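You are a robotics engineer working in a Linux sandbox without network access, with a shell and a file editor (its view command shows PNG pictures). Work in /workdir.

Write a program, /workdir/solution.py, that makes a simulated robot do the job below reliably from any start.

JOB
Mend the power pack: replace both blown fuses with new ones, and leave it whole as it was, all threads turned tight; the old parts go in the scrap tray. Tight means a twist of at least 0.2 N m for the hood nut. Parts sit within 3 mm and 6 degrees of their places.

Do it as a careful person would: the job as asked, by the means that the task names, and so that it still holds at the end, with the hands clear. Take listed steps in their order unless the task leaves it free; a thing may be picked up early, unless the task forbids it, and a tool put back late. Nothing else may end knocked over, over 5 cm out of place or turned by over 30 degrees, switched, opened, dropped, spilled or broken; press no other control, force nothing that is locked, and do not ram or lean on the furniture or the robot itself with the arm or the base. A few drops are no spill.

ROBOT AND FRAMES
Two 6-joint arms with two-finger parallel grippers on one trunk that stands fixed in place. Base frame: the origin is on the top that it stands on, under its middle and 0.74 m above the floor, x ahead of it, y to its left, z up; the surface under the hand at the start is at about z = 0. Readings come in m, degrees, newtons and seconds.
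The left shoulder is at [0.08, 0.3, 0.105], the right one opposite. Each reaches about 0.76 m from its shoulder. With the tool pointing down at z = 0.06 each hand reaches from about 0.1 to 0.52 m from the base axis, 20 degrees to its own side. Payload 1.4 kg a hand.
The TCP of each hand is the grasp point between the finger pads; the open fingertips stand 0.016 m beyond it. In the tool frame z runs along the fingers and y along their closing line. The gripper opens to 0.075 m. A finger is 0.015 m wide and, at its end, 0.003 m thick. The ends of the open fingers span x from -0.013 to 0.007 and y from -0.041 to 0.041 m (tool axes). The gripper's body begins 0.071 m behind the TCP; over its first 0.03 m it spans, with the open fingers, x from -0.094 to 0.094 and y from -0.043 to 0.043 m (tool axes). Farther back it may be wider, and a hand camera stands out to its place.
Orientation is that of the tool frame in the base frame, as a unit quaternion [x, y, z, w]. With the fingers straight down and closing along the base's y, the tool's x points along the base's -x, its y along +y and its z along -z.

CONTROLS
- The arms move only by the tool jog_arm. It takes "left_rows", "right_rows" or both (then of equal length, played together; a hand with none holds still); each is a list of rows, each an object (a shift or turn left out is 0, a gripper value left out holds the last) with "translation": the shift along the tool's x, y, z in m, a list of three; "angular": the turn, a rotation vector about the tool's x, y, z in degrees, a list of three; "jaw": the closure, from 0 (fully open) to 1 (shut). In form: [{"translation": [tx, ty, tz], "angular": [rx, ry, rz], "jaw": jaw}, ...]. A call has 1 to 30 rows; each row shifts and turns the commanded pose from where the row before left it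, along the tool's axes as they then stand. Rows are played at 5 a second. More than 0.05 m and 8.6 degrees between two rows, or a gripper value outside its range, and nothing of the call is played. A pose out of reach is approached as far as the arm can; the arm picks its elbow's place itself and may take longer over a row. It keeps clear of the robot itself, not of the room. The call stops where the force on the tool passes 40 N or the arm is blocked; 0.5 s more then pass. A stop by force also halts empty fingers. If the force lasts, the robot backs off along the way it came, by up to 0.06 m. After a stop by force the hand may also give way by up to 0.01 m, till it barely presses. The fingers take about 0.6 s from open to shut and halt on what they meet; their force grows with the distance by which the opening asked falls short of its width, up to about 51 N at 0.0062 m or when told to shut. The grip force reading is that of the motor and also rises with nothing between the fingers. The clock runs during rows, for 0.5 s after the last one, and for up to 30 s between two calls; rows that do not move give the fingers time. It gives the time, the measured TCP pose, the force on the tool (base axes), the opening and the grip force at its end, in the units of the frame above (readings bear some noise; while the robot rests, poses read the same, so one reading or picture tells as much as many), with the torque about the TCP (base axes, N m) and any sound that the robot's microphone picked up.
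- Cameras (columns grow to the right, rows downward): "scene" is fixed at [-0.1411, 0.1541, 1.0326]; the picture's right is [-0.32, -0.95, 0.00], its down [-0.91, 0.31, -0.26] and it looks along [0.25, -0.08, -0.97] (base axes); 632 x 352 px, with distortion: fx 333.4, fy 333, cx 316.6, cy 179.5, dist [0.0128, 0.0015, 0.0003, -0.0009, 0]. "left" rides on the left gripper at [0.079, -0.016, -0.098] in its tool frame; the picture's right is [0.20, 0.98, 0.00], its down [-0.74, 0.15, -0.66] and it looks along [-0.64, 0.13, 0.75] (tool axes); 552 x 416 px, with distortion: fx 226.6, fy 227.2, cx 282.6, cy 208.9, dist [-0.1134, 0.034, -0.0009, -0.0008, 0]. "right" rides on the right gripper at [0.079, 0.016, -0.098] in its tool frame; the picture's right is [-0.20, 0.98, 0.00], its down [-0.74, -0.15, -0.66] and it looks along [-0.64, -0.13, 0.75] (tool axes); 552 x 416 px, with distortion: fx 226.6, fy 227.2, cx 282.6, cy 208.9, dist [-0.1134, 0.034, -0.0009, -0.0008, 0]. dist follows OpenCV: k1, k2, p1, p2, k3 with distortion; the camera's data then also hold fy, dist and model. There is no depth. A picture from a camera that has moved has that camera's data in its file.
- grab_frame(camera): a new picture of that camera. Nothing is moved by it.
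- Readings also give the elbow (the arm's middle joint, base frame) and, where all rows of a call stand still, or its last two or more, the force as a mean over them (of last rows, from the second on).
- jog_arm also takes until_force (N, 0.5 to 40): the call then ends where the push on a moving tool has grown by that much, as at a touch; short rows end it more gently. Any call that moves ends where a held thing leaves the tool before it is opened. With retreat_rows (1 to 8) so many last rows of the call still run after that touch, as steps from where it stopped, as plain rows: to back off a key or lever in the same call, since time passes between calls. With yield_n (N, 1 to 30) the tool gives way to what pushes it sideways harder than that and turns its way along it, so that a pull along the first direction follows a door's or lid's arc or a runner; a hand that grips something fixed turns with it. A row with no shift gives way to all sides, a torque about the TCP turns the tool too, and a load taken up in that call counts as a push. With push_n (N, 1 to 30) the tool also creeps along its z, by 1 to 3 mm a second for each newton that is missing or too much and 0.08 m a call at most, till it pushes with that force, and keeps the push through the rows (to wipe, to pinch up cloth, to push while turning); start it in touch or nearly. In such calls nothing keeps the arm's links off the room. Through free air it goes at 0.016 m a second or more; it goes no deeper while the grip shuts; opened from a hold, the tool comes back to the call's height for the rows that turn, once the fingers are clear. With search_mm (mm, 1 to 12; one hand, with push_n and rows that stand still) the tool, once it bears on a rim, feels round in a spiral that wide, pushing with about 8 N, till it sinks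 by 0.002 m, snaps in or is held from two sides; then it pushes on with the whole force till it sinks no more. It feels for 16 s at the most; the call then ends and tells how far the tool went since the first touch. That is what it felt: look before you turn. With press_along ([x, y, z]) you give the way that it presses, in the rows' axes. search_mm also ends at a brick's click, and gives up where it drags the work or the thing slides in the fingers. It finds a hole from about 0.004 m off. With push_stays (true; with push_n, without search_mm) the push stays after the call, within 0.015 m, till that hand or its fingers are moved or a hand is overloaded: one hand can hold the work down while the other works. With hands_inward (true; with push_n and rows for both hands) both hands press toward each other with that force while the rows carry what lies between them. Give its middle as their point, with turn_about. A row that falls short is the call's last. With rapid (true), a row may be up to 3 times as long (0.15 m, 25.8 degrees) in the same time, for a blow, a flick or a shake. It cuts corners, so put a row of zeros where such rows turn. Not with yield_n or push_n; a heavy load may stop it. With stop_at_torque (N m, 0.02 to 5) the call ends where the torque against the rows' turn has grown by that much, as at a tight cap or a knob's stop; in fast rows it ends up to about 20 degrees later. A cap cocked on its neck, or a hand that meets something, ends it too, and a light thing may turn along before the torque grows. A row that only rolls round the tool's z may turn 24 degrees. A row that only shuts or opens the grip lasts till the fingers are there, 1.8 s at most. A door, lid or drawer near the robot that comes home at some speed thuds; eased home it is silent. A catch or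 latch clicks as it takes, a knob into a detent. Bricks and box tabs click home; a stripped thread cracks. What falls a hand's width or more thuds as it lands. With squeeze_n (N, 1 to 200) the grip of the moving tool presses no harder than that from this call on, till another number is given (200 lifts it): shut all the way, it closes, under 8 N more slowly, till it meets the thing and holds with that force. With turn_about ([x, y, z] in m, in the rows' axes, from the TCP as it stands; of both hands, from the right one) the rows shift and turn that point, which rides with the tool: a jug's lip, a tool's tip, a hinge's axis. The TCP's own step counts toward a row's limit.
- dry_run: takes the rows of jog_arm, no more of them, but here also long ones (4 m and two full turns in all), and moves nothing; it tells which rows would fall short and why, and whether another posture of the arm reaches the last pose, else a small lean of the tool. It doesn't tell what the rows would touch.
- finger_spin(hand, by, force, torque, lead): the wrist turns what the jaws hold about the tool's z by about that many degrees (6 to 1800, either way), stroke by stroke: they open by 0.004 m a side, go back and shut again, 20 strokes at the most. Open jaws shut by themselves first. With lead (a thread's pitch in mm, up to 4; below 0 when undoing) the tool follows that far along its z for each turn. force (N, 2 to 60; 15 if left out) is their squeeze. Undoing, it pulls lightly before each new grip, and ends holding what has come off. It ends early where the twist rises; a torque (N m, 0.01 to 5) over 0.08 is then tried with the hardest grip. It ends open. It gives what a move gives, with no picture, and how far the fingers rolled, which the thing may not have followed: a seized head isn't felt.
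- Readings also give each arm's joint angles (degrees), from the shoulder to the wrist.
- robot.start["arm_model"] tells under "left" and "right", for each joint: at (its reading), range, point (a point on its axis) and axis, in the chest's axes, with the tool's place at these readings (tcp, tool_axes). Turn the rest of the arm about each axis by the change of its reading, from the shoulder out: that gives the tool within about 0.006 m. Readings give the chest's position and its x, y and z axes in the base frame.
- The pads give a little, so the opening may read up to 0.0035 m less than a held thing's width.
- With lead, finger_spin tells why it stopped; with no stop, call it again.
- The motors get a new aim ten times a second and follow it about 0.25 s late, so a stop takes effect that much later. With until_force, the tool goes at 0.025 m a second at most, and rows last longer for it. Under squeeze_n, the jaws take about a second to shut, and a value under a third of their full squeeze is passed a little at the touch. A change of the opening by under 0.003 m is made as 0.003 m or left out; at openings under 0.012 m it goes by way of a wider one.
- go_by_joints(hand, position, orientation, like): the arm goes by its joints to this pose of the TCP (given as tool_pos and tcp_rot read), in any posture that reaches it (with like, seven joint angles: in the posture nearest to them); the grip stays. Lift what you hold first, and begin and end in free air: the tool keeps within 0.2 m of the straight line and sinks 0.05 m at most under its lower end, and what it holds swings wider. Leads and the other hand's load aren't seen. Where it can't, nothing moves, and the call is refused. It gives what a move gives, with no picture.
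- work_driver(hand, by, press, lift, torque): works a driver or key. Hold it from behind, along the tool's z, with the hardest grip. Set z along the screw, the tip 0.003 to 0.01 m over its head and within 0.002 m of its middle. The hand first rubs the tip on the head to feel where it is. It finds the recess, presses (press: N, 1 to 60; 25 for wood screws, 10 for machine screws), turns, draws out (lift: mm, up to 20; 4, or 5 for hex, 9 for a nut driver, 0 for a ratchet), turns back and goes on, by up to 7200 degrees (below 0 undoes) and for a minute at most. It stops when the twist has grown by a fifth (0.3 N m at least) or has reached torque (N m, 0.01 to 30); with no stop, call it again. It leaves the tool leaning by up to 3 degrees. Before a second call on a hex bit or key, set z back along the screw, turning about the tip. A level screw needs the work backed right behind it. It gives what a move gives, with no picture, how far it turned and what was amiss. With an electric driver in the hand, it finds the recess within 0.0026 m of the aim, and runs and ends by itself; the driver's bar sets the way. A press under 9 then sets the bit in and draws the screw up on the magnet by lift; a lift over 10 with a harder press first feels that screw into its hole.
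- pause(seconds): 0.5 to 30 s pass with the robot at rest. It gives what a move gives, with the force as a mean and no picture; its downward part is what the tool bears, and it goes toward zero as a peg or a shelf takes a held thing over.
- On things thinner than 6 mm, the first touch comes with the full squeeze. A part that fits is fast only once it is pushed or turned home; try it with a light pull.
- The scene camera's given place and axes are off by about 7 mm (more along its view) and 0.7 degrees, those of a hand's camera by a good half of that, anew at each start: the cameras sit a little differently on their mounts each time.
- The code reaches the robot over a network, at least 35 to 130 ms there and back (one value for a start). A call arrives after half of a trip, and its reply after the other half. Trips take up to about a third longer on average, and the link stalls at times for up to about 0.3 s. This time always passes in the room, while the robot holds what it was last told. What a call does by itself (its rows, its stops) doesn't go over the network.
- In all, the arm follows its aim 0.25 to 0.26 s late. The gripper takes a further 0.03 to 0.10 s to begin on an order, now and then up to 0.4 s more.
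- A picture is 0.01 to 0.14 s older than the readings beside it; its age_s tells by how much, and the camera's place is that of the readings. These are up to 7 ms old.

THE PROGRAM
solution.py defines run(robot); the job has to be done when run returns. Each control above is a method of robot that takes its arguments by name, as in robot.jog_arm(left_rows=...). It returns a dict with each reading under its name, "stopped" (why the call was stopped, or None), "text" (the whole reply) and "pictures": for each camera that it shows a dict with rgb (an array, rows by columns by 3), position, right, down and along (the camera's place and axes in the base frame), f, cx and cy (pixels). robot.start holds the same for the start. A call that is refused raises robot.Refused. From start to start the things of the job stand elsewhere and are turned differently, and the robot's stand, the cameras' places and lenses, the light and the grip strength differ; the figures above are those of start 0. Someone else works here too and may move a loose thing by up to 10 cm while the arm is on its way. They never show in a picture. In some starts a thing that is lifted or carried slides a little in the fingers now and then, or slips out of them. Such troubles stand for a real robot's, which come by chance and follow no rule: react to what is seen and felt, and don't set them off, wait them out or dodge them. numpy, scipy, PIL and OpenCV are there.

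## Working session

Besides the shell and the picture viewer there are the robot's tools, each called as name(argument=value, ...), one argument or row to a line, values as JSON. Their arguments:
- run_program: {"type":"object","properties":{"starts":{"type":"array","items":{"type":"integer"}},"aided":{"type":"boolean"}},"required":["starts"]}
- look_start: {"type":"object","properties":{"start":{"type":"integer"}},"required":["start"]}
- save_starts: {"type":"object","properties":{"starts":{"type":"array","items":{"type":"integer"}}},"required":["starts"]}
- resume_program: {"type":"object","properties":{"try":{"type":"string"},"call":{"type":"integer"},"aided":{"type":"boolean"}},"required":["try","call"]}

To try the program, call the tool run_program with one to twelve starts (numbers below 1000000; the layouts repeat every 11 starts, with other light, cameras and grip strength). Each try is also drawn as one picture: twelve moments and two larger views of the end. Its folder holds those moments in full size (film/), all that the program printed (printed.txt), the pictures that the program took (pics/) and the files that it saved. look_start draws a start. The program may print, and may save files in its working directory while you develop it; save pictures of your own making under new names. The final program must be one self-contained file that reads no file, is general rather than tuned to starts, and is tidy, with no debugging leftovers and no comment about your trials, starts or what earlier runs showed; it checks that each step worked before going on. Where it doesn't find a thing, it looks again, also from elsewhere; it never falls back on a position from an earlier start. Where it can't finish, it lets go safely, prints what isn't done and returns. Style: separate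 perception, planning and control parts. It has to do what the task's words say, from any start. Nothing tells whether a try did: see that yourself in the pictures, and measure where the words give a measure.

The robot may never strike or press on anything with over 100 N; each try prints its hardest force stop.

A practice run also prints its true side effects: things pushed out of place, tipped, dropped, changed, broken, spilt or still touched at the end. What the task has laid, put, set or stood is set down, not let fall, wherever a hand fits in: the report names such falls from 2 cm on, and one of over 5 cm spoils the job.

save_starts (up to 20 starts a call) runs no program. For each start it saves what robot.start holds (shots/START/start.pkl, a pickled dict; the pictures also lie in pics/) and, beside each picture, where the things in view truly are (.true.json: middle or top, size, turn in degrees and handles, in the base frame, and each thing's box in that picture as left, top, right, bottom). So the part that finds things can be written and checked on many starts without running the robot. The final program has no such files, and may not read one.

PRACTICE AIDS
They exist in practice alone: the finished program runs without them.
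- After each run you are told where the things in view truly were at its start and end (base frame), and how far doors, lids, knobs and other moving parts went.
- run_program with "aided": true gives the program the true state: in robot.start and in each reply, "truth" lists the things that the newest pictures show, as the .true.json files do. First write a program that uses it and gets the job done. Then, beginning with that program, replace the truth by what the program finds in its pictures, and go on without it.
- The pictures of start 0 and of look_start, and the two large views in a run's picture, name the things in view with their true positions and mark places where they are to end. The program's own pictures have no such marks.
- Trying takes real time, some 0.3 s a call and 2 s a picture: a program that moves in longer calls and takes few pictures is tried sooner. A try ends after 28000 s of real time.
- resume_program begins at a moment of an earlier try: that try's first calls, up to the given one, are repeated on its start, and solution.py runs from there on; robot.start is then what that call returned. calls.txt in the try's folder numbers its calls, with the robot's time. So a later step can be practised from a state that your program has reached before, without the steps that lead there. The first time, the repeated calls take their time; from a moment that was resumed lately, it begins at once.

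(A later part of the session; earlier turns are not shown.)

View /workdir/tmp/a.png

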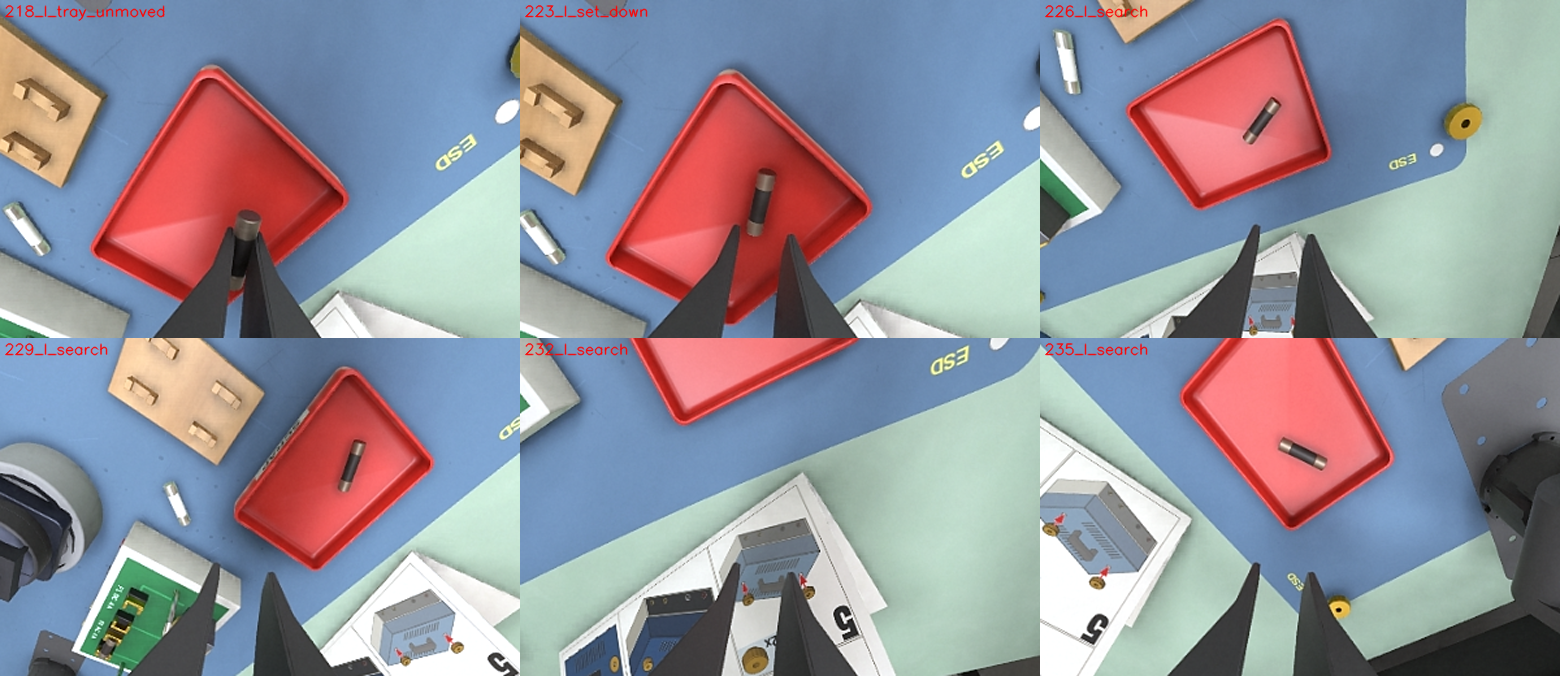

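```bash
cd /workdir/src && wc -l *.py && cat p0*.py p1*.py
```

```text
     6 build.py
   110 dev_wrap.py
  1835 main.py
    16 p0_head.py
   200 p1_geometry.py
   437 p2_perception.py
   374 p3_planning.py
   323 p4_control.py
   485 p5_job.py
    59 x_job.py
    64 x_survey.py
     9 x_t.py
  3918 total
"""Mends the power pack: both blown fuses go to the scrap tray, two new ones go in,
and the hood is put back and screwed tight.

Lengths are in metres and angles in degrees. A pose is a 4 x 4 matrix in the base frame.
The file has five parts: geometry, perception, planning, control and the job itself.
"""
import copy
import itertools
from dataclasses import dataclass, field

import cv2
import numpy as np
from scipy.ndimage import map_coordinates
from scipy.optimize import least_squares
from scipy.spatial.transform import Rotation

# ======================================================================================
# Geometry: frames, the arms' kinematics and the shapes of the things
# ======================================================================================

X, Y, Z = np.eye(3)
FINGERS_DOWN = np.diag([-1.0, 1.0, -1.0])
inverse = np.linalg.inv


def turn(vector):
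    """The rotation for a rotation vector in degrees."""
    return cv2.Rodrigues(np.radians(np.asarray(vector, float)))[0]


def turn_between(start, end):
    """The rotation vector (base axes) that turns one pose into another."""
    return Rotation.from_matrix(end[:3, :3] @ start[:3, :3].T).as_rotvec(degrees=True)


def frame(position=(0, 0, 0), rotation=np.eye(3)):
    pose = np.eye(4)
    pose[:3, :3], pose[:3, 3] = rotation, position
    return pose


def level(position, yaw=0.0):
    return frame(position, turn(yaw * Z))


def levelled(pose, height=0.0):
    """The pose with its tilt taken out, at this height."""
    return level((*pose[:2, 3], height), yaw_of(pose))


def pointing_down(position, yaw):
    """A tool pose; at yaw 0 the hand's camera is on the side toward -x."""
    return frame(position, turn(yaw * Z) @ FINGERS_DOWN)


def shifted(pose, by):
    return frame(pose[:3, 3] + by, pose[:3, :3])


def turned(pose, vector):
    """The pose turned about its own origin by a rotation vector in base axes."""
    return frame(pose[:3, 3], turn(vector) @ pose[:3, :3])


def apply(pose, points):
    return np.asarray(points, float) @ pose[:3, :3].T + pose[:3, 3]


def yaw_of(pose):
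    return np.degrees(np.arctan2(pose[1, 0], pose[0, 0]))


def tilt_of(pose):
    return np.degrees(np.arccos(np.clip(pose[2, 2], -1, 1)))


def apart(a, b):
    """The horizontal distance between two poses."""
    return np.linalg.norm(a[:2, 3] - b[:2, 3])


def wrapped(degrees, period=360):
    return (degrees + period / 2) % period - period / 2


def unit(vectors):
    return vectors / np.maximum(np.linalg.norm(vectors, axis=-1, keepdims=True), 1e-12)


def heading(degrees):
    return turn(degrees * Z) @ X


def lattice(low, high, step):
    """Points that fill a box, at most a step apart."""
    counts = np.ceil(np.subtract(high, low) / step - 1e-6).astype(int) + 1
    return np.array(list(itertools.product(*(np.linspace(*axis) for axis in zip(low, high, counts)))))


def straight_line(start, end, step, turn_step=7.0):
    """Evenly spaced poses from just after start up to end."""
    shift, rotation = end[:3, 3] - start[:3, 3], turn_between(start, end)
    count = int(np.ceil(max(np.linalg.norm(shift) / step, np.linalg.norm(rotation) / turn_step, 1)))
    return [turned(shifted(start, shift * t), rotation * t) for t in np.arange(1, count + 1) / count]


class Kinematics:
    """One arm. Its true joint angles are the motors' readings plus `offsets`."""

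    LIMITS = np.array([[-148, 173], [-88, 118], [2, 175], [-88, 88], [2, 178], [-118, 118]], float)
    UPPER_ARM, FOREARM, WRIST, TOOL = 0.264, (0.245, 0, 0.06), 0.074, np.array([0.044, 0, 0.1663])

    def __init__(self, side):
        self.sign = 1 if side == "left" else -1
        self.base = np.array([0.06, 0.3 * self.sign, 0.105])
        self.offsets = np.zeros(6)

    def skeleton(self, q):
        """The shoulder, the elbow, the wrist's frame (x pointing outward) and the tool's pose."""
        plane = turn(-self.sign * q[0] * Z)
        shoulder = self.base + plane @ (0.02 * X)
        elbow = shoulder + plane @ turn(q[1] * Y) @ (self.UPPER_ARM * Z)
        pitched = plane @ turn((q[1] + q[2] + q[3] - 180) * Y)
        wrist = elbow + plane @ turn((q[1] + q[2] - 90) * Y) @ self.FOREARM - pitched @ (self.WRIST * Z)
        rotation = pitched @ turn(self.sign * (q[4] - 90) * X) @ turn(self.sign * q[5] * Z) @ FINGERS_DOWN
        return shoulder, elbow, frame(wrist, pitched), frame(wrist + rotation @ self.TOOL, rotation)

    def forward(self, q):
        return self.skeleton(q)[3]

    def joints(self, pose):
        """The joint angles for a pose; where it is too far, those of the stretched arm, off limits."""
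        wrist = pose[:3, 3] - pose[:3, :3] @ self.TOOL - self.base
        bearing = np.degrees(np.arctan2(wrist[1], wrist[0]))
        hand = turn(-bearing * Z) @ pose[:3, :3] @ FINGERS_DOWN
        pitch = np.arctan2(hand[0, 2], hand[2, 2])
        roll = -np.arcsin(np.clip(hand[1, 2], -1, 1))
        spin = np.arctan2(hand[1, 0], hand[1, 1])
        out = np.hypot(wrist[0], wrist[1]) - 0.02 + self.WRIST * np.sin(pitch)
        up = wrist[2] + self.WRIST * np.cos(pitch)
        upper, fore = self.UPPER_ARM, np.linalg.norm(self.FOREARM)
        cosine = (out ** 2 + up ** 2 - upper ** 2 - fore ** 2) / (2 * upper * fore)
        if abs(cosine) > 0.98:
            return np.full(6, 999.0)
        bend = np.arccos(cosine)
        shoulder = np.arctan2(out, up) - np.arctan2(fore * np.sin(bend), upper + fore * cosine)
        elbow = bend + np.arctan2(self.FOREARM[2], self.FOREARM[0])
        return np.degrees([-self.sign * np.radians(bearing), shoulder, elbow, pitch + np.pi - shoulder - elbow,
                           self.sign * roll + np.pi / 2, self.sign * spin])

    def true_pose(self, read):
        return self.forward(self.joints(read) + self.offsets)

    def read_pose(self, true):
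        return self.forward(self.joints(true) - self.offsets)

    def slack(self, true):
        """How far the nearest joint is from its limit with the tool at this pose."""
        q = self.joints(true) - self.offsets
        return min((q - self.LIMITS[:, 0]).min(), (self.LIMITS[:, 1] - q).min())

    def bearing(self, pose):
        return np.degrees(np.arctan2(pose[1, 3] - self.base[1], pose[0, 3] - self.base[0]))

    def polar(self, radius, bearing, height):
        return np.append((self.base + radius * heading(bearing))[:2], height)


# The pack's frame lies on the table under its middle, with x along it and y toward its back.
# The hood's frame is the same while the hood is on.
PACK_HALF = np.array([0.09, 0.06])
DECK, HOOD_TOP, HANDLE_TOP, STUD_TOP = 0.046, 0.09, 0.118, 0.101
BOARD_HALF = np.array([0.082, 0.052])
STUDS = [np.array([x, 0, STUD_TOP]) for x in (-0.072, 0.072)]
HOLDERS = [np.array([x, -0.028, 0.0615]) for x in (-0.029, 0.029)]  # the middles of seated fuses
SLOT_PITCH, SLOT_WIDTH, SLOT_SPAN, SLOTS = 0.008, 0.00236, (0.024, 0.050), 13
NUT_RADIUS, NUT_HEIGHT, THREAD_PITCH = 0.013, 0.014, 0.001
NUT_SEATED, NUT_FREE = HOOD_TOP + NUT_HEIGHT / 2, 0.103  # the heights of its middle at the two ends of the thread
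FUSE_RADIUS, FUSE_LENGTH, CAP_LENGTH = 0.005, 0.038, 0.0085
TRAY_HALF, TRAY_FLOOR, TRAY_RIM = np.array([0.065, 0.05]), 0.004, 0.022
REST_HALF, REST_BASE, REST_TOP = np.array([0.03, 0.045]), 0.01, 0.022
CRADLES = [np.array([x, y, 0]) for x in (-0.015, 0.015) for y in (-0.024, 0.024)]  # on the fuse rest
LEAFLET_WIDTH, LEAFLET_LEAN, LEAFLET_LENGTH = 0.42, 33.0, 0.32
HANDLE_WIDTH = 0.015
HEIGHT_AT_REST = {"hood": -DECK, "nut": NUT_HEIGHT / 2, "new fuse": FUSE_RADIUS, "blown fuse": FUSE_RADIUS}  # of the origin
FINGERTIP = 0.0156  # beyond the TCP


def cylinder(radius, *heights):
    """Points on level circles about the z axis."""
    return np.array([radius * heading(angle) + height * Z for height in heights for angle in range(0, 360, 12)])


FUSE_SHAPE = [cylinder(FUSE_RADIUS, -FUSE_LENGTH / 2, FUSE_LENGTH / 2)[:, ::-1]]
SHAPES = {"nut": [cylinder(NUT_RADIUS - 0.00015, -NUT_HEIGHT / 2, NUT_HEIGHT / 2), cylinder(0.0037, NUT_HEIGHT / 2)],
          "stud": [cylinder(0.003, HOOD_TOP - STUD_TOP, 0)], "new fuse": FUSE_SHAPE, "blown fuse": FUSE_SHAPE}


def finger_outline(z, opening):
    """The corners of the cross-section of the finger on the +y side, at this tool z."""
    far = max(-0.005 - 0.92 * (FINGERTIP - z), -0.051)
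    thickness = np.interp(z, [-0.05, -0.014, FINGERTIP], [0.0238, 0.00855, 0.0025])
    inner = opening / 2
    return np.array([[0.0067, inner, z], [0.0067, inner + thickness, z],
                     [far, inner + max(thickness / 2, 0.0025), z], [far, inner, z]])


def hand_parts(opening):
    """The hand as convex parts, each given by its corners in the tool frame."""
    heights = (FINGERTIP, -0.014, -0.035, -0.05, -0.065)
    fingers = [np.vstack([finger_outline(a, opening), finger_outline(b, opening)]) * [1, side, 1]
               for side in (1, -1) for a, b in zip(heights, heights[1:])]
    half = max(0.045, opening / 2 + 0.024)
    return fingers + [np.array(list(itertools.product((-0.094, 0.008), (-half, half), (-0.053, -0.14))))]
```

```bash
cd /workdir/src && cat p2*.py
```

```text
# ======================================================================================
# Perception: from pictures to poses
# ======================================================================================

def stated_camera_pose(picture):
    axes = np.stack([picture["right"], picture["down"], picture["along"]], 1)
    return frame(picture["position"], Rotation.from_matrix(axes).as_matrix())


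class View:
    """A picture and the pose of its camera. `blocked` marks where something known hides the view."""

    def __init__(self, picture, pose, tint=1.0):
        self.rgb = np.minimum(picture["rgb"] / tint, 255).astype(np.float32)
        self.pose = pose
        self.lens = np.array([[picture["f"], 0, picture["cx"]], [0, picture["fy"], picture["cy"]], [0, 0, 1]])
        self.distortion = np.asarray(picture["dist"], float)
        self.blocked = np.zeros(self.rgb.shape[:2], np.uint8)

    @property
    def eye(self):
        return self.pose[:3, 3]

    def block(self, parts):
        for corners in parts:
            between = (corners[:, None] + corners[None]).reshape(-1, 3) / 2
            cv2.fillConvexPoly(self.blocked, cv2.convexHull(np.clip(self.project(between), -2e3, 2e3).astype(np.int32)), 1)
        self.blocked = cv2.dilate(self.blocked, np.ones((3, 3), np.uint8))

    def behind(self, parts):
        """A copy of the view that has these convex parts blocked as well."""
        view = copy.copy(self)
        view.blocked = self.blocked.copy()
        view.block(parts)
        return view

    def project(self, points):
        seen = (points - self.eye) @ self.pose[:3, :3]
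        x, y = (np.clip(seen[..., i] / np.maximum(seen[..., 2], 1e-4), -4, 4) for i in (0, 1))
        k1, k2, p1, p2, k3 = self.distortion
        r2 = x * x + y * y
        gain = 1 + r2 * (k1 + r2 * (k2 + r2 * k3))
        bent = np.stack([x * gain + 2 * p1 * x * y + p2 * (r2 + 2 * x * x),
                         y * gain + p1 * (r2 + 2 * y * y) + 2 * p2 * x * y], -1)
        return bent * np.diag(self.lens)[:2] + self.lens[:2, 2]

    def at_height(self, point, height):
        """Where the line of sight through a point is at this height."""
        return self.eye + (point - self.eye) * (height - self.eye[2]) / (point[2] - self.eye[2])

    def sees(self, pixels):
        return sample(self.blocked, pixels, outside=1) == 0

    def smooth(self, sigma=0.5):
        return cv2.GaussianBlur(self.rgb, (0, 0), sigma)


def sample(image, pixels, outside=np.nan):
    return map_coordinates(image, [pixels[..., 1], pixels[..., 0]], order=1, cval=outside, output=float)


class Plan:
    """A level grid of cells over a rectangle, on which views are laid out as seen from above."""

    def __init__(self, low, high, height, step):
        self.step = step
        xs, ys = (np.arange(a, b + step / 2, step) for a, b in zip(low[:2], high[:2]))
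        self.points = np.stack([*np.meshgrid(xs, ys), np.full((len(ys), len(xs)), height)], -1)

    @classmethod
    def around(cls, point, radius, step):
        return cls(point - radius, point + radius, point[2], step)

    def lay_out(self, view):
        """The view's colour at each cell, and whether the cell is seen at all."""
        pixels = view.project(self.points).astype(np.float32)
        rgb = cv2.remap(view.rgb, pixels, None, cv2.INTER_LINEAR, borderMode=cv2.BORDER_REPLICATE)
        hidden = cv2.remap(view.blocked, pixels, None, cv2.INTER_NEAREST, borderValue=1)
        return rgb, hidden == 0

    def match(self, evidence, inside, arounds, radius, yaws=(0,), scales=(1.0,)):
        """Places for a shape, the best first: where the evidence inside it exceeds that in each area around it.

        `inside` and the `arounds` tell for points (x, y) of the shape's frame whether they count.
        Yields the score, the pose and the scale."""
        reach = int(radius / self.step)
        across, along = np.mgrid[-reach:reach + 1, -reach:reach + 1][::-1] * self.step
        evidence = evidence.astype(np.float32)
        variants = list(itertools.product(yaws, scales))
        best, chosen = np.full(evidence.shape, -np.inf, np.float32), np.zeros(evidence.shape, np.uint8)
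        for index, (yaw, scale) in enumerate(variants):
            cos, sin, _ = heading(yaw) / scale
            x, y = across * cos + along * sin, along * cos - across * sin
            inner = inside(x, y)
            kernels = (inner / inner.sum() - outer / outer.sum() for outer in (around(x, y) & ~inner for around in arounds))
            scores = np.min([cv2.filter2D(evidence, -1, kernel.astype(np.float32), borderType=cv2.BORDER_CONSTANT)
                             for kernel in kernels], 0)
            chosen[scores > best] = index
            best = np.maximum(best, scores)
        while True:
            cell = np.unravel_index(best.argmax(), best.shape)
            yaw, scale = variants[chosen[cell]]
            yield best[cell], level(self.points[cell], yaw), scale
            cv2.circle(best, (int(cell[1]), int(cell[0])), reach // 2, -1e9, -1)


def rectangle(half_x, half_y, at_x=0.0, at_y=0.0):
    return lambda x, y: (np.abs(x - at_x) < half_x) & (np.abs(y - at_y) < half_y)


def ring(inner, outer):
    return lambda x, y: (np.hypot(x, y) >= inner) & (np.hypot(x, y) < outer)


def ramp(values, low, high):
    return np.clip((values - low) / (high - low), 0, 1)


# ---- fitting a model's edges to a picture --------------------------------------------

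def edge(start, end, count, darker):
    """Samples of a straight edge: each a point, the edge's direction and the way to its darker side."""
    start, end = np.asarray(start, float), np.asarray(end, float)
    return np.array([[start + (end - start) * (i + 0.5) / count, unit(end - start), darker] for i in range(count)])


def project_edges(view, edges, pose):
    """The edge samples in the picture, with normals that point to the darker side."""
    pixels = view.project(apply(pose, edges[:, 0]))
    along, darker = (view.project(apply(pose, edges[:, 0] + 1e-4 * edges[:, i])) - pixels for i in (1, 2))
    normals = unit(along)[:, ::-1] * [-1, 1]
    return pixels, normals * np.sign((darker * normals).sum(1))[:, None]


def trace(image, pixels, normals, reach):
    """Where a grey image falls, or a colour image changes, most steeply along each normal, and by how much a pixel."""
    offsets = np.arange(-reach - 1, reach + 1.01, 0.25)
    lines = pixels[:, None] + offsets[None, :, None] * normals[:, None]
    values = np.array([sample(channel, lines) for channel in np.atleast_3d(image).transpose(2, 0, 1)])
    falls, offsets = np.nan_to_num(values[..., :-4] - values[..., 4:]), offsets[2:-2]
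    falls = falls[0] if image.ndim == 2 else np.linalg.norm(falls, axis=0)
    rows, peak = np.arange(len(pixels)), falls[:, 1:-1].argmax(1) + 1
    height = falls[rows, peak]
    near = np.clip(peak[:, None] + np.arange(-4, 5), 0, len(offsets) - 1)
    weights = np.maximum(falls[rows[:, None], near] - 0.4 * height[:, None], 0)
    shift = (weights * offsets[near]).sum(1) / np.maximum(weights.sum(1), 1e-9)
    is_peak = (height >= falls[rows, peak - 1]) & (height >= falls[rows, peak + 1])
    return pixels + normals * shift[:, None], height * is_peak


def fit_edges(view, image, edges, guess, freedom, reaches, contrast, pivot=None, keep=None):
    """The pose near the guess at which the model's edges lie on the image's.

    `freedom` is how far the guess may be off along and about its own axes, turning about the pivot.
    Returns the pose and, for each edge sample, how many pixels from its place it was found."""
    centre = guess if pivot is None else frame(pivot, guess[:3, :3])
    freedom = np.asarray(freedom, float)

    def posed(change):
        return centre @ frame(*(lambda c: (c[:3], turn(c[3:])))(change * freedom)) @ inverse(centre) @ guess

    change = np.zeros(6)
    for reach in reaches:
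        pixels, normals = project_edges(view, edges, posed(change))
        found, strength = trace(image, pixels, normals, reach)
        used = (strength > contrast) & view.sees(found)
        if keep is not None:
            used &= keep(found, normals)

        def misses(trial):
            return ((view.project(apply(posed(trial), edges[:, 0])) - found) * normals).sum(1)

        change = least_squares(lambda trial: np.append(misses(trial)[used], 0.3 * trial), change,
                               loss="cauchy", f_scale=0.15 * reach + 0.1, max_nfev=20).x
    return posed(change), np.where(used, np.abs(misses(change)), np.inf)


def hues(rgb):
    """Two channels that shade doesn't change, and the brightness."""
    red, green, blue = np.log(np.moveaxis(rgb, -1, 0) + 10)
    return np.stack([(red - blue) / 2, green - (red + blue) / 2, 0.3 * green], -1)


def outline(view, corners, pose):
    """Edge samples around a convex shape, as the view sees it at this pose."""
    pixels = view.project(apply(pose, corners))
    hull = cv2.convexHull(pixels.astype(np.float32), returnPoints=False).ravel()
    return np.concatenate([edge(corners[a], corners[b], 1 + int(np.linalg.norm(pixels[a] - pixels[b]) / 2), corners.mean(0) - corners[a])
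                           for a, b in zip(hull, np.roll(hull, 1))])


def fit_shape(view, kind, guess, freedom, reaches=(4, 3, 2, 1.5)):
    """The pose at which a thing fills its outline, and the share of the visible outline that bears it out."""
    edges = np.concatenate([outline(view, corners, guess) for corners in SHAPES[kind]])
    pose, misses = fit_edges(view, hues(view.smooth()), edges, guess, freedom, reaches, 0.025)
    visible = view.sees(view.project(apply(pose, edges[:, 0])))
    return pose, (misses < 0.8).sum() / max(visible.sum(), 0.5 * len(edges))


# ---- the hand's own camera -----------------------------------------------------------

def finger_edges(opening, camera_y):
    """The fingers' outline as the hand's camera sees it."""
    lines = [((5.8, 0.5, 15.6), (6.4, 1.8, 15.6), 2, -Z), ((6.5, 3.3, 12.7), (6.4, 6.8, -6.8), 8, -Y),
             ((6.6, 10.8, -19.4), (6.4, 22.5, -47.1), 14, -Y), ((-9.6, -0.2, 10), (-48.7, 2.3, -32.5), 14, Y)]
    edges = []
    for side in (1, -1):
        mirror, jaw = np.array([1, side, 1]), side * opening / 2 * Y
        inner_face_shows = side * camera_y - opening / 2 < -0.012
        edges += [edge(mirror * start / 1e3 + jaw, mirror * end / 1e3 + jaw, count, mirror * darker)
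                  for start, end, count, darker in lines[:4 if inner_face_shows else 3]]
    return np.concatenate(edges)


def calibrate_mount(picture, opening, stated):
    """The camera's pose in the tool frame, from where the fingers are in its picture."""
    view = View(picture, stated)
    image = view.smooth(0.6).max(2)
    edges = finger_edges(opening, stated[1, 3])
    _, normals = project_edges(view, edges, np.eye(4))
    shifts = lattice((-0.009, -0.009, -0.018), (0.009, 0.009, 0.018), (0.001, 0.001, 0.002)) @ stated[:3, :3].T
    pixels = view.project(edges[None, :, 0] + shifts[:, None])
    outside, inside = (np.log(sample(image, pixels + side * 2.5 * normals, 0) + 40) for side in (-1, 1))
    guess = frame(shifts[np.clip(outside - inside, -0.3, 0.3).mean(1).argmax()])
    fingers, _ = fit_edges(view, image, edges, guess, [0.003] * 3 + [0.15] * 3, (4, 2, 2), 4, pivot=view.eye)
    return inverse(fingers) @ stated


def camera_tint(picture, opening, mount):
    """The camera's colour cast, from how the grey hand looks in its picture."""
    view = View(picture, mount)
    view.block(hand_parts(opening))
    hand = view.rgb[cv2.erode(view.blocked, np.ones((15, 15), np.uint8)) > 0]
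    low, high = np.percentile(hand.sum(1), (20, 85))
    grey = hand[(hand.sum(1) > low) & (hand.sum(1) < high)].mean(0)
    return grey / grey.max()


# ---- the pack ------------------------------------------------------------------------

def slot_edges():
    near, far = SLOT_SPAN
    edges = []
    for x, side in itertools.product((np.arange(SLOTS) - SLOTS // 2) * SLOT_PITCH, (1, -1)):
        for flank in (1, -1):
            at = x + flank * SLOT_WIDTH / 2
            edges.append(edge((at, side * (near + 0.002), HOOD_TOP), (at, side * (far - 0.002), HOOD_TOP), 5, -flank * X))
        for y, inward in ((side * near, side * Y), (side * far, -side * Y)):
            edges.append(edge((x - 0.001, y, HOOD_TOP), (x + 0.001, y, HOOD_TOP), 1, inward))
    return np.concatenate(edges)


def on_slots(x, y):
    in_row = (np.abs(x) < SLOTS * SLOT_PITCH / 2) & (np.abs(np.abs(y) - np.mean(SLOT_SPAN)) < np.ptp(SLOT_SPAN) / 2)
    return in_row & (np.abs((x + SLOT_PITCH / 2) % SLOT_PITCH - SLOT_PITCH / 2) < 0.0015)


def find_hood(view, guess, radius=0.03, turns=8):
    """The hood's pose by its two rows of slots, within this far and this many degrees of the guess."""
    plan = Plan.around(apply(guess, HOOD_TOP * Z), radius + 0.075, 0.0007)
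    rgb, seen = plan.lay_out(view)
    blue = rgb[..., 2]
    filled = cv2.morphologyEx(blue, cv2.MORPH_CLOSE, cv2.getStructuringElement(cv2.MORPH_ELLIPSE, (9, 9)))
    grooves = np.clip((filled - blue) / (filled + 10), 0, 0.3) * seen
    yaws = yaw_of(guess) + np.arange(-turns, turns + 0.1, 2)
    _, top, scale = next(plan.match(grooves, on_slots, [rectangle(0.06, 0.056)], 0.09, yaws, np.arange(0.88, 1.13, 0.02)))
    top[:3, 3] = view.eye + (top[:3, 3] - view.eye) / scale
    image, edges = np.log(view.smooth()[..., 2] + 10), slot_edges()
    pose, misses = fit_edges(view, image, edges, top @ frame(-HOOD_TOP * Z), [0.02] * 3 + [5] * 3,
                             (3, 3, 3, 2, 2, 1.5, 1.5), 0.08, pivot=top[:3, 3])
    visible = view.sees(view.project(apply(pose, edges[:, 0])))
    return pose if (misses < 0.5).sum() > max(70, 0.55 * visible.sum()) else None


def greenness(rgb):
    return (rgb[..., 1] - np.maximum(rgb[..., 0], rgb[..., 2])) / (rgb[..., 1] + 10)


def find_board(view, guess):
    """The open pack's pose by the edge between its green board and its pale rim."""
    a, b = BOARD_HALF
    edges = np.concatenate([edge((-a + 0.003, side * b, DECK), (a - 0.003, side * b, DECK), 50, -side * Y) for side in (1, -1)]
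                           + [edge((side * a, 0.003 - b, DECK), (side * a, b - 0.003, DECK), 34, -side * X) for side in (1, -1)])
    rgb = view.smooth()
    green = greenness(rgb)
    pose, misses = fit_edges(view, rgb.mean(2), edges, guess, [0.003] * 3 + [0.6] * 3, (7, 5, 3, 2, 2), 12, pivot=view.eye,
                             keep=lambda pixels, normals: sample(green, pixels + 3.5 * normals, 0) > 0.12)
    return pose if (misses[:100] < 0.5).sum() >= 20 and (misses[100:] < 0.5).sum() >= 12 else None


def calibrate_joints(sightings, pack):
    """Sets the arms' joint offsets so that all sightings agree on one level pack; returns its pose.

    A sighting is an arm's kinematics, its tool's pose as read and the tool's true pose in the pack's frame."""
    arms = list(dict.fromkeys(kinematics for kinematics, _, _ in sightings))
    usual = np.tile([1.0, 1.0, 1.0, 2.0, 2.0, 2.0], len(arms))

    def misses(unknowns):
        placed = level((*unknowns[:2], 0), unknowns[2])
        for kinematics, offsets in zip(arms, unknowns[3:].reshape(-1, 6)):
            kinematics.offsets = offsets
        errors = [unknowns[3:] / usual]
        for kinematics, read, on_pack in sightings:
            believed, seen = kinematics.true_pose(read), placed @ on_pack
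            errors += [(believed[:3, 3] - seen[:3, 3]) / 0.001, turn_between(seen, believed) / 0.35]
        return np.concatenate(errors)

    start = np.concatenate([pack[:2, 3], [yaw_of(pack)], np.zeros(len(usual))])
    best = least_squares(misses, start, x_scale=[0.01, 0.01, 1, *usual], loss="soft_l1").x
    misses(best)
    return level((*best[:2], 0), best[2])


# ---- the table -----------------------------------------------------------------------

def brassiness(rgb):
    red, green, blue = np.moveaxis(rgb, -1, 0) + 10
    return ramp((green - blue) / green, 0.3, 0.45) * (red > 0.95 * green) * (red < 1.7 * green)


def redness(rgb):
    red, green, blue = np.moveaxis(rgb, -1, 0) + 10
    return ramp((red - green) / red, 0.1, 0.3) * ramp(blue / green, 0.72, 0.82)


def woodenness(rgb):
    red, green, blue = np.moveaxis(rgb, -1, 0) + 10
    return ramp((red - green) / red, 0.05, 0.12) * ramp((green - blue) / green, 0.12, 0.2)


def blueness(rgb):
    red, _, blue = np.moveaxis(rgb, -1, 0) + 10
    return ramp((blue - red) / blue, 0.1, 0.25)


def tableness(rgb):
    """How much a colour is that of the blue mat or of the green table top."""
    red, green, blue = np.moveaxis(rgb, -1, 0) + 10
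    return np.maximum(blueness(rgb), ramp(1 - (red + blue) / (2 * green), 0.04, 0.1))


class TableMap:
    """The table as seen from above: for each cell the median colour of all views that show it."""

    def __init__(self, views):
        self.plan = Plan((-0.2, -0.6), (0.5, 0.6), 0.0, 0.003)
        layers = np.ma.array([np.ma.array(rgb, mask=np.dstack([~seen] * 3)) for rgb, seen in map(self.plan.lay_out, views)])
        self.rgb = np.ma.median(layers, axis=0).filled(0)
        bare = cv2.medianBlur((tableness(self.rgb) > 0.5).astype(np.uint8), 9)
        self.bare_within = cv2.distanceTransform(np.pad(bare, 1), cv2.DIST_L2, 5)[1:-1, 1:-1] * self.plan.step

    def bare_around(self, points):
        """How far the table is bare around each point."""
        return sample(self.bare_within, (points - self.plan.points[0, 0])[..., :2] / self.plan.step, outside=0)

    def find_leaflet(self):
        """By the white margin along its foot."""
        white = (1 - tableness(self.rgb)) * ramp(self.rgb.min(2), 70, 120) - tableness(self.rgb)
        half = LEAFLET_WIDTH / 2
        score, pose, _ = next(self.plan.match(
            white, rectangle(half, 0.006, 0, 0.006), [lambda x, y: rectangle(half + 0.02, 0.016, 0, -0.004)(x, y)], 0.24, range(-150, -29, 2)))
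        return pose if score > 0.8 else None


def find_slab(view, evidence, half, height, near, radius):
    """The score and the pose (on the table) of the best rectangle of this colour and size in a view."""
    plan = Plan.around(np.append(near[:2], height), radius + half.max(), 0.002)
    rgb, seen = plan.lay_out(view)
    score, pose, _ = next(plan.match((2 * evidence(rgb) - 1) * seen, rectangle(*half), [rectangle(*half + 0.01)], 0.1, range(0, 180, 3)))
    return score / 2, shifted(pose, -height * Z)


# ---- small things --------------------------------------------------------------------

ON_THE_LEVEL = (0.004, 0.004, 0, 0, 0, 10)  # how a thing is free to move in a fit


def greyness(rgb):
    return 1 - ramp(np.ptp(rgb, axis=-1) / (rgb.max(-1) + 25), 0.15, 0.3)


def spot_nuts(view, centre, radius):
    """Likely nuts at the centre's height, as (score, pose)."""
    plan = Plan.around(centre, radius + NUT_RADIUS, 0.0015)
    rgb, seen = plan.lay_out(view)
    places = plan.match(brassiness(rgb) * seen, ring(0.005, NUT_RADIUS), [ring(0.018, 0.026)], 0.04)
    return [place[:2] for place in itertools.takewhile(lambda place: place[0] > 0.4, places)]


def spot_fuses(view, centre, radius, new):
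    """Likely fuses at the centre's height, as (score, pose). A new one is paler than its ground, a blown one darker."""
    plan = Plan.around(centre, radius + FUSE_LENGTH / 2, 0.0015)
    rgb, seen = plan.lay_out(view)
    ground = cv2.medianBlur(rgb.astype(np.uint8), 31).astype(np.float32)
    stands_out = ramp(np.linalg.norm(hues(rgb) - hues(ground), axis=-1), 0.05, 0.17) * greyness(rgb)
    if new:
        shade = ramp((rgb.min(-1) + 10) / (ground.min(-1) + 10), 1.1, 1.4)
    else:
        shade = ramp((ground.max(-1) + 10) / (rgb.max(-1) + 10), 1.2, 1.7)
    flanks = [rectangle(0.016, 0.002, 0, side * 0.0095) for side in (1, -1)]
    ends = [rectangle(0.003, 0.005, side * 0.027) for side in (1, -1)]
    evidence = np.where(seen, stands_out * (1 + 2 * shade) / 3, 0.2)
    places = plan.match(evidence, rectangle(0.019, 0.004), flanks + ends, 0.036, range(0, 180, 10))
    return [place[:2] for place in itertools.takewhile(lambda place: place[0] > 0.3, places)]


def find_small(view, kind, centre, radius):
    """The nuts or fuses that lie at the centre's height, as (certainty, pose)."""
    spotted = spot_nuts(view, centre, radius) if kind == "nut" else spot_fuses(view, centre, radius, kind == "new fuse")
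    fits = [(score, *fit_shape(view, kind, pose, ON_THE_LEVEL)) for score, pose in spotted[:6]]
    return [(score * share, pose) for score, pose, share in fits]


def find_pack(views):
    """The closed pack, by a pair of nuts with the hood's slots between them."""
    nuts = [(score, pose[:3, 3], view) for view in views for score, pose in spot_nuts(view, np.append(view.eye[:2], STUD_TOP), 0.3)]
    span = np.linalg.norm(STUDS[1] - STUDS[0])
    pairs = [(a, b) for a, b in itertools.combinations(nuts, 2) if abs(np.linalg.norm(b[1] - a[1]) - span) < 0.025]
    pairs.sort(key=lambda pair: -pair[0][0] - pair[1][0] - (pair[0][2] is pair[1][2]))
    for (_, a, view), (_, b, _) in pairs[:12]:
        hood = find_hood(view, level((*(a + b)[:2] / 2, 0), np.degrees(np.arctan2(b[1] - a[1], b[0] - a[0]))))
        if hood is not None:
            return levelled(hood)
    return None


def clips_seen(view, pack):
    """How much brass there is where the open pack has its fuse clips."""
    clips = [holder + side * 0.015 * X + lattice((-0.005, -0.008, 0), (0.005, 0.008, 0), 0.001) for holder in HOLDERS for side in (1, -1)]
    return sample(brassiness(view.rgb), view.project(apply(pack, np.vstack(clips))), 0).mean()


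def shows_new_fuse(view, pose):
    """Whether the white body of a new fuse is at this pose."""
    body, ground = (view.project(apply(pose, lattice((-0.007, y - 0.001, z), (0.007, y + 0.001, z), 0.001)))
                    for y, z in ((0, 0), (0.02, DECK - pose[2, 3])))
    return np.median(sample(view.rgb.min(2), body, 0)) > 1.5 * np.median(sample(view.rgb.min(2), ground, 255))
```

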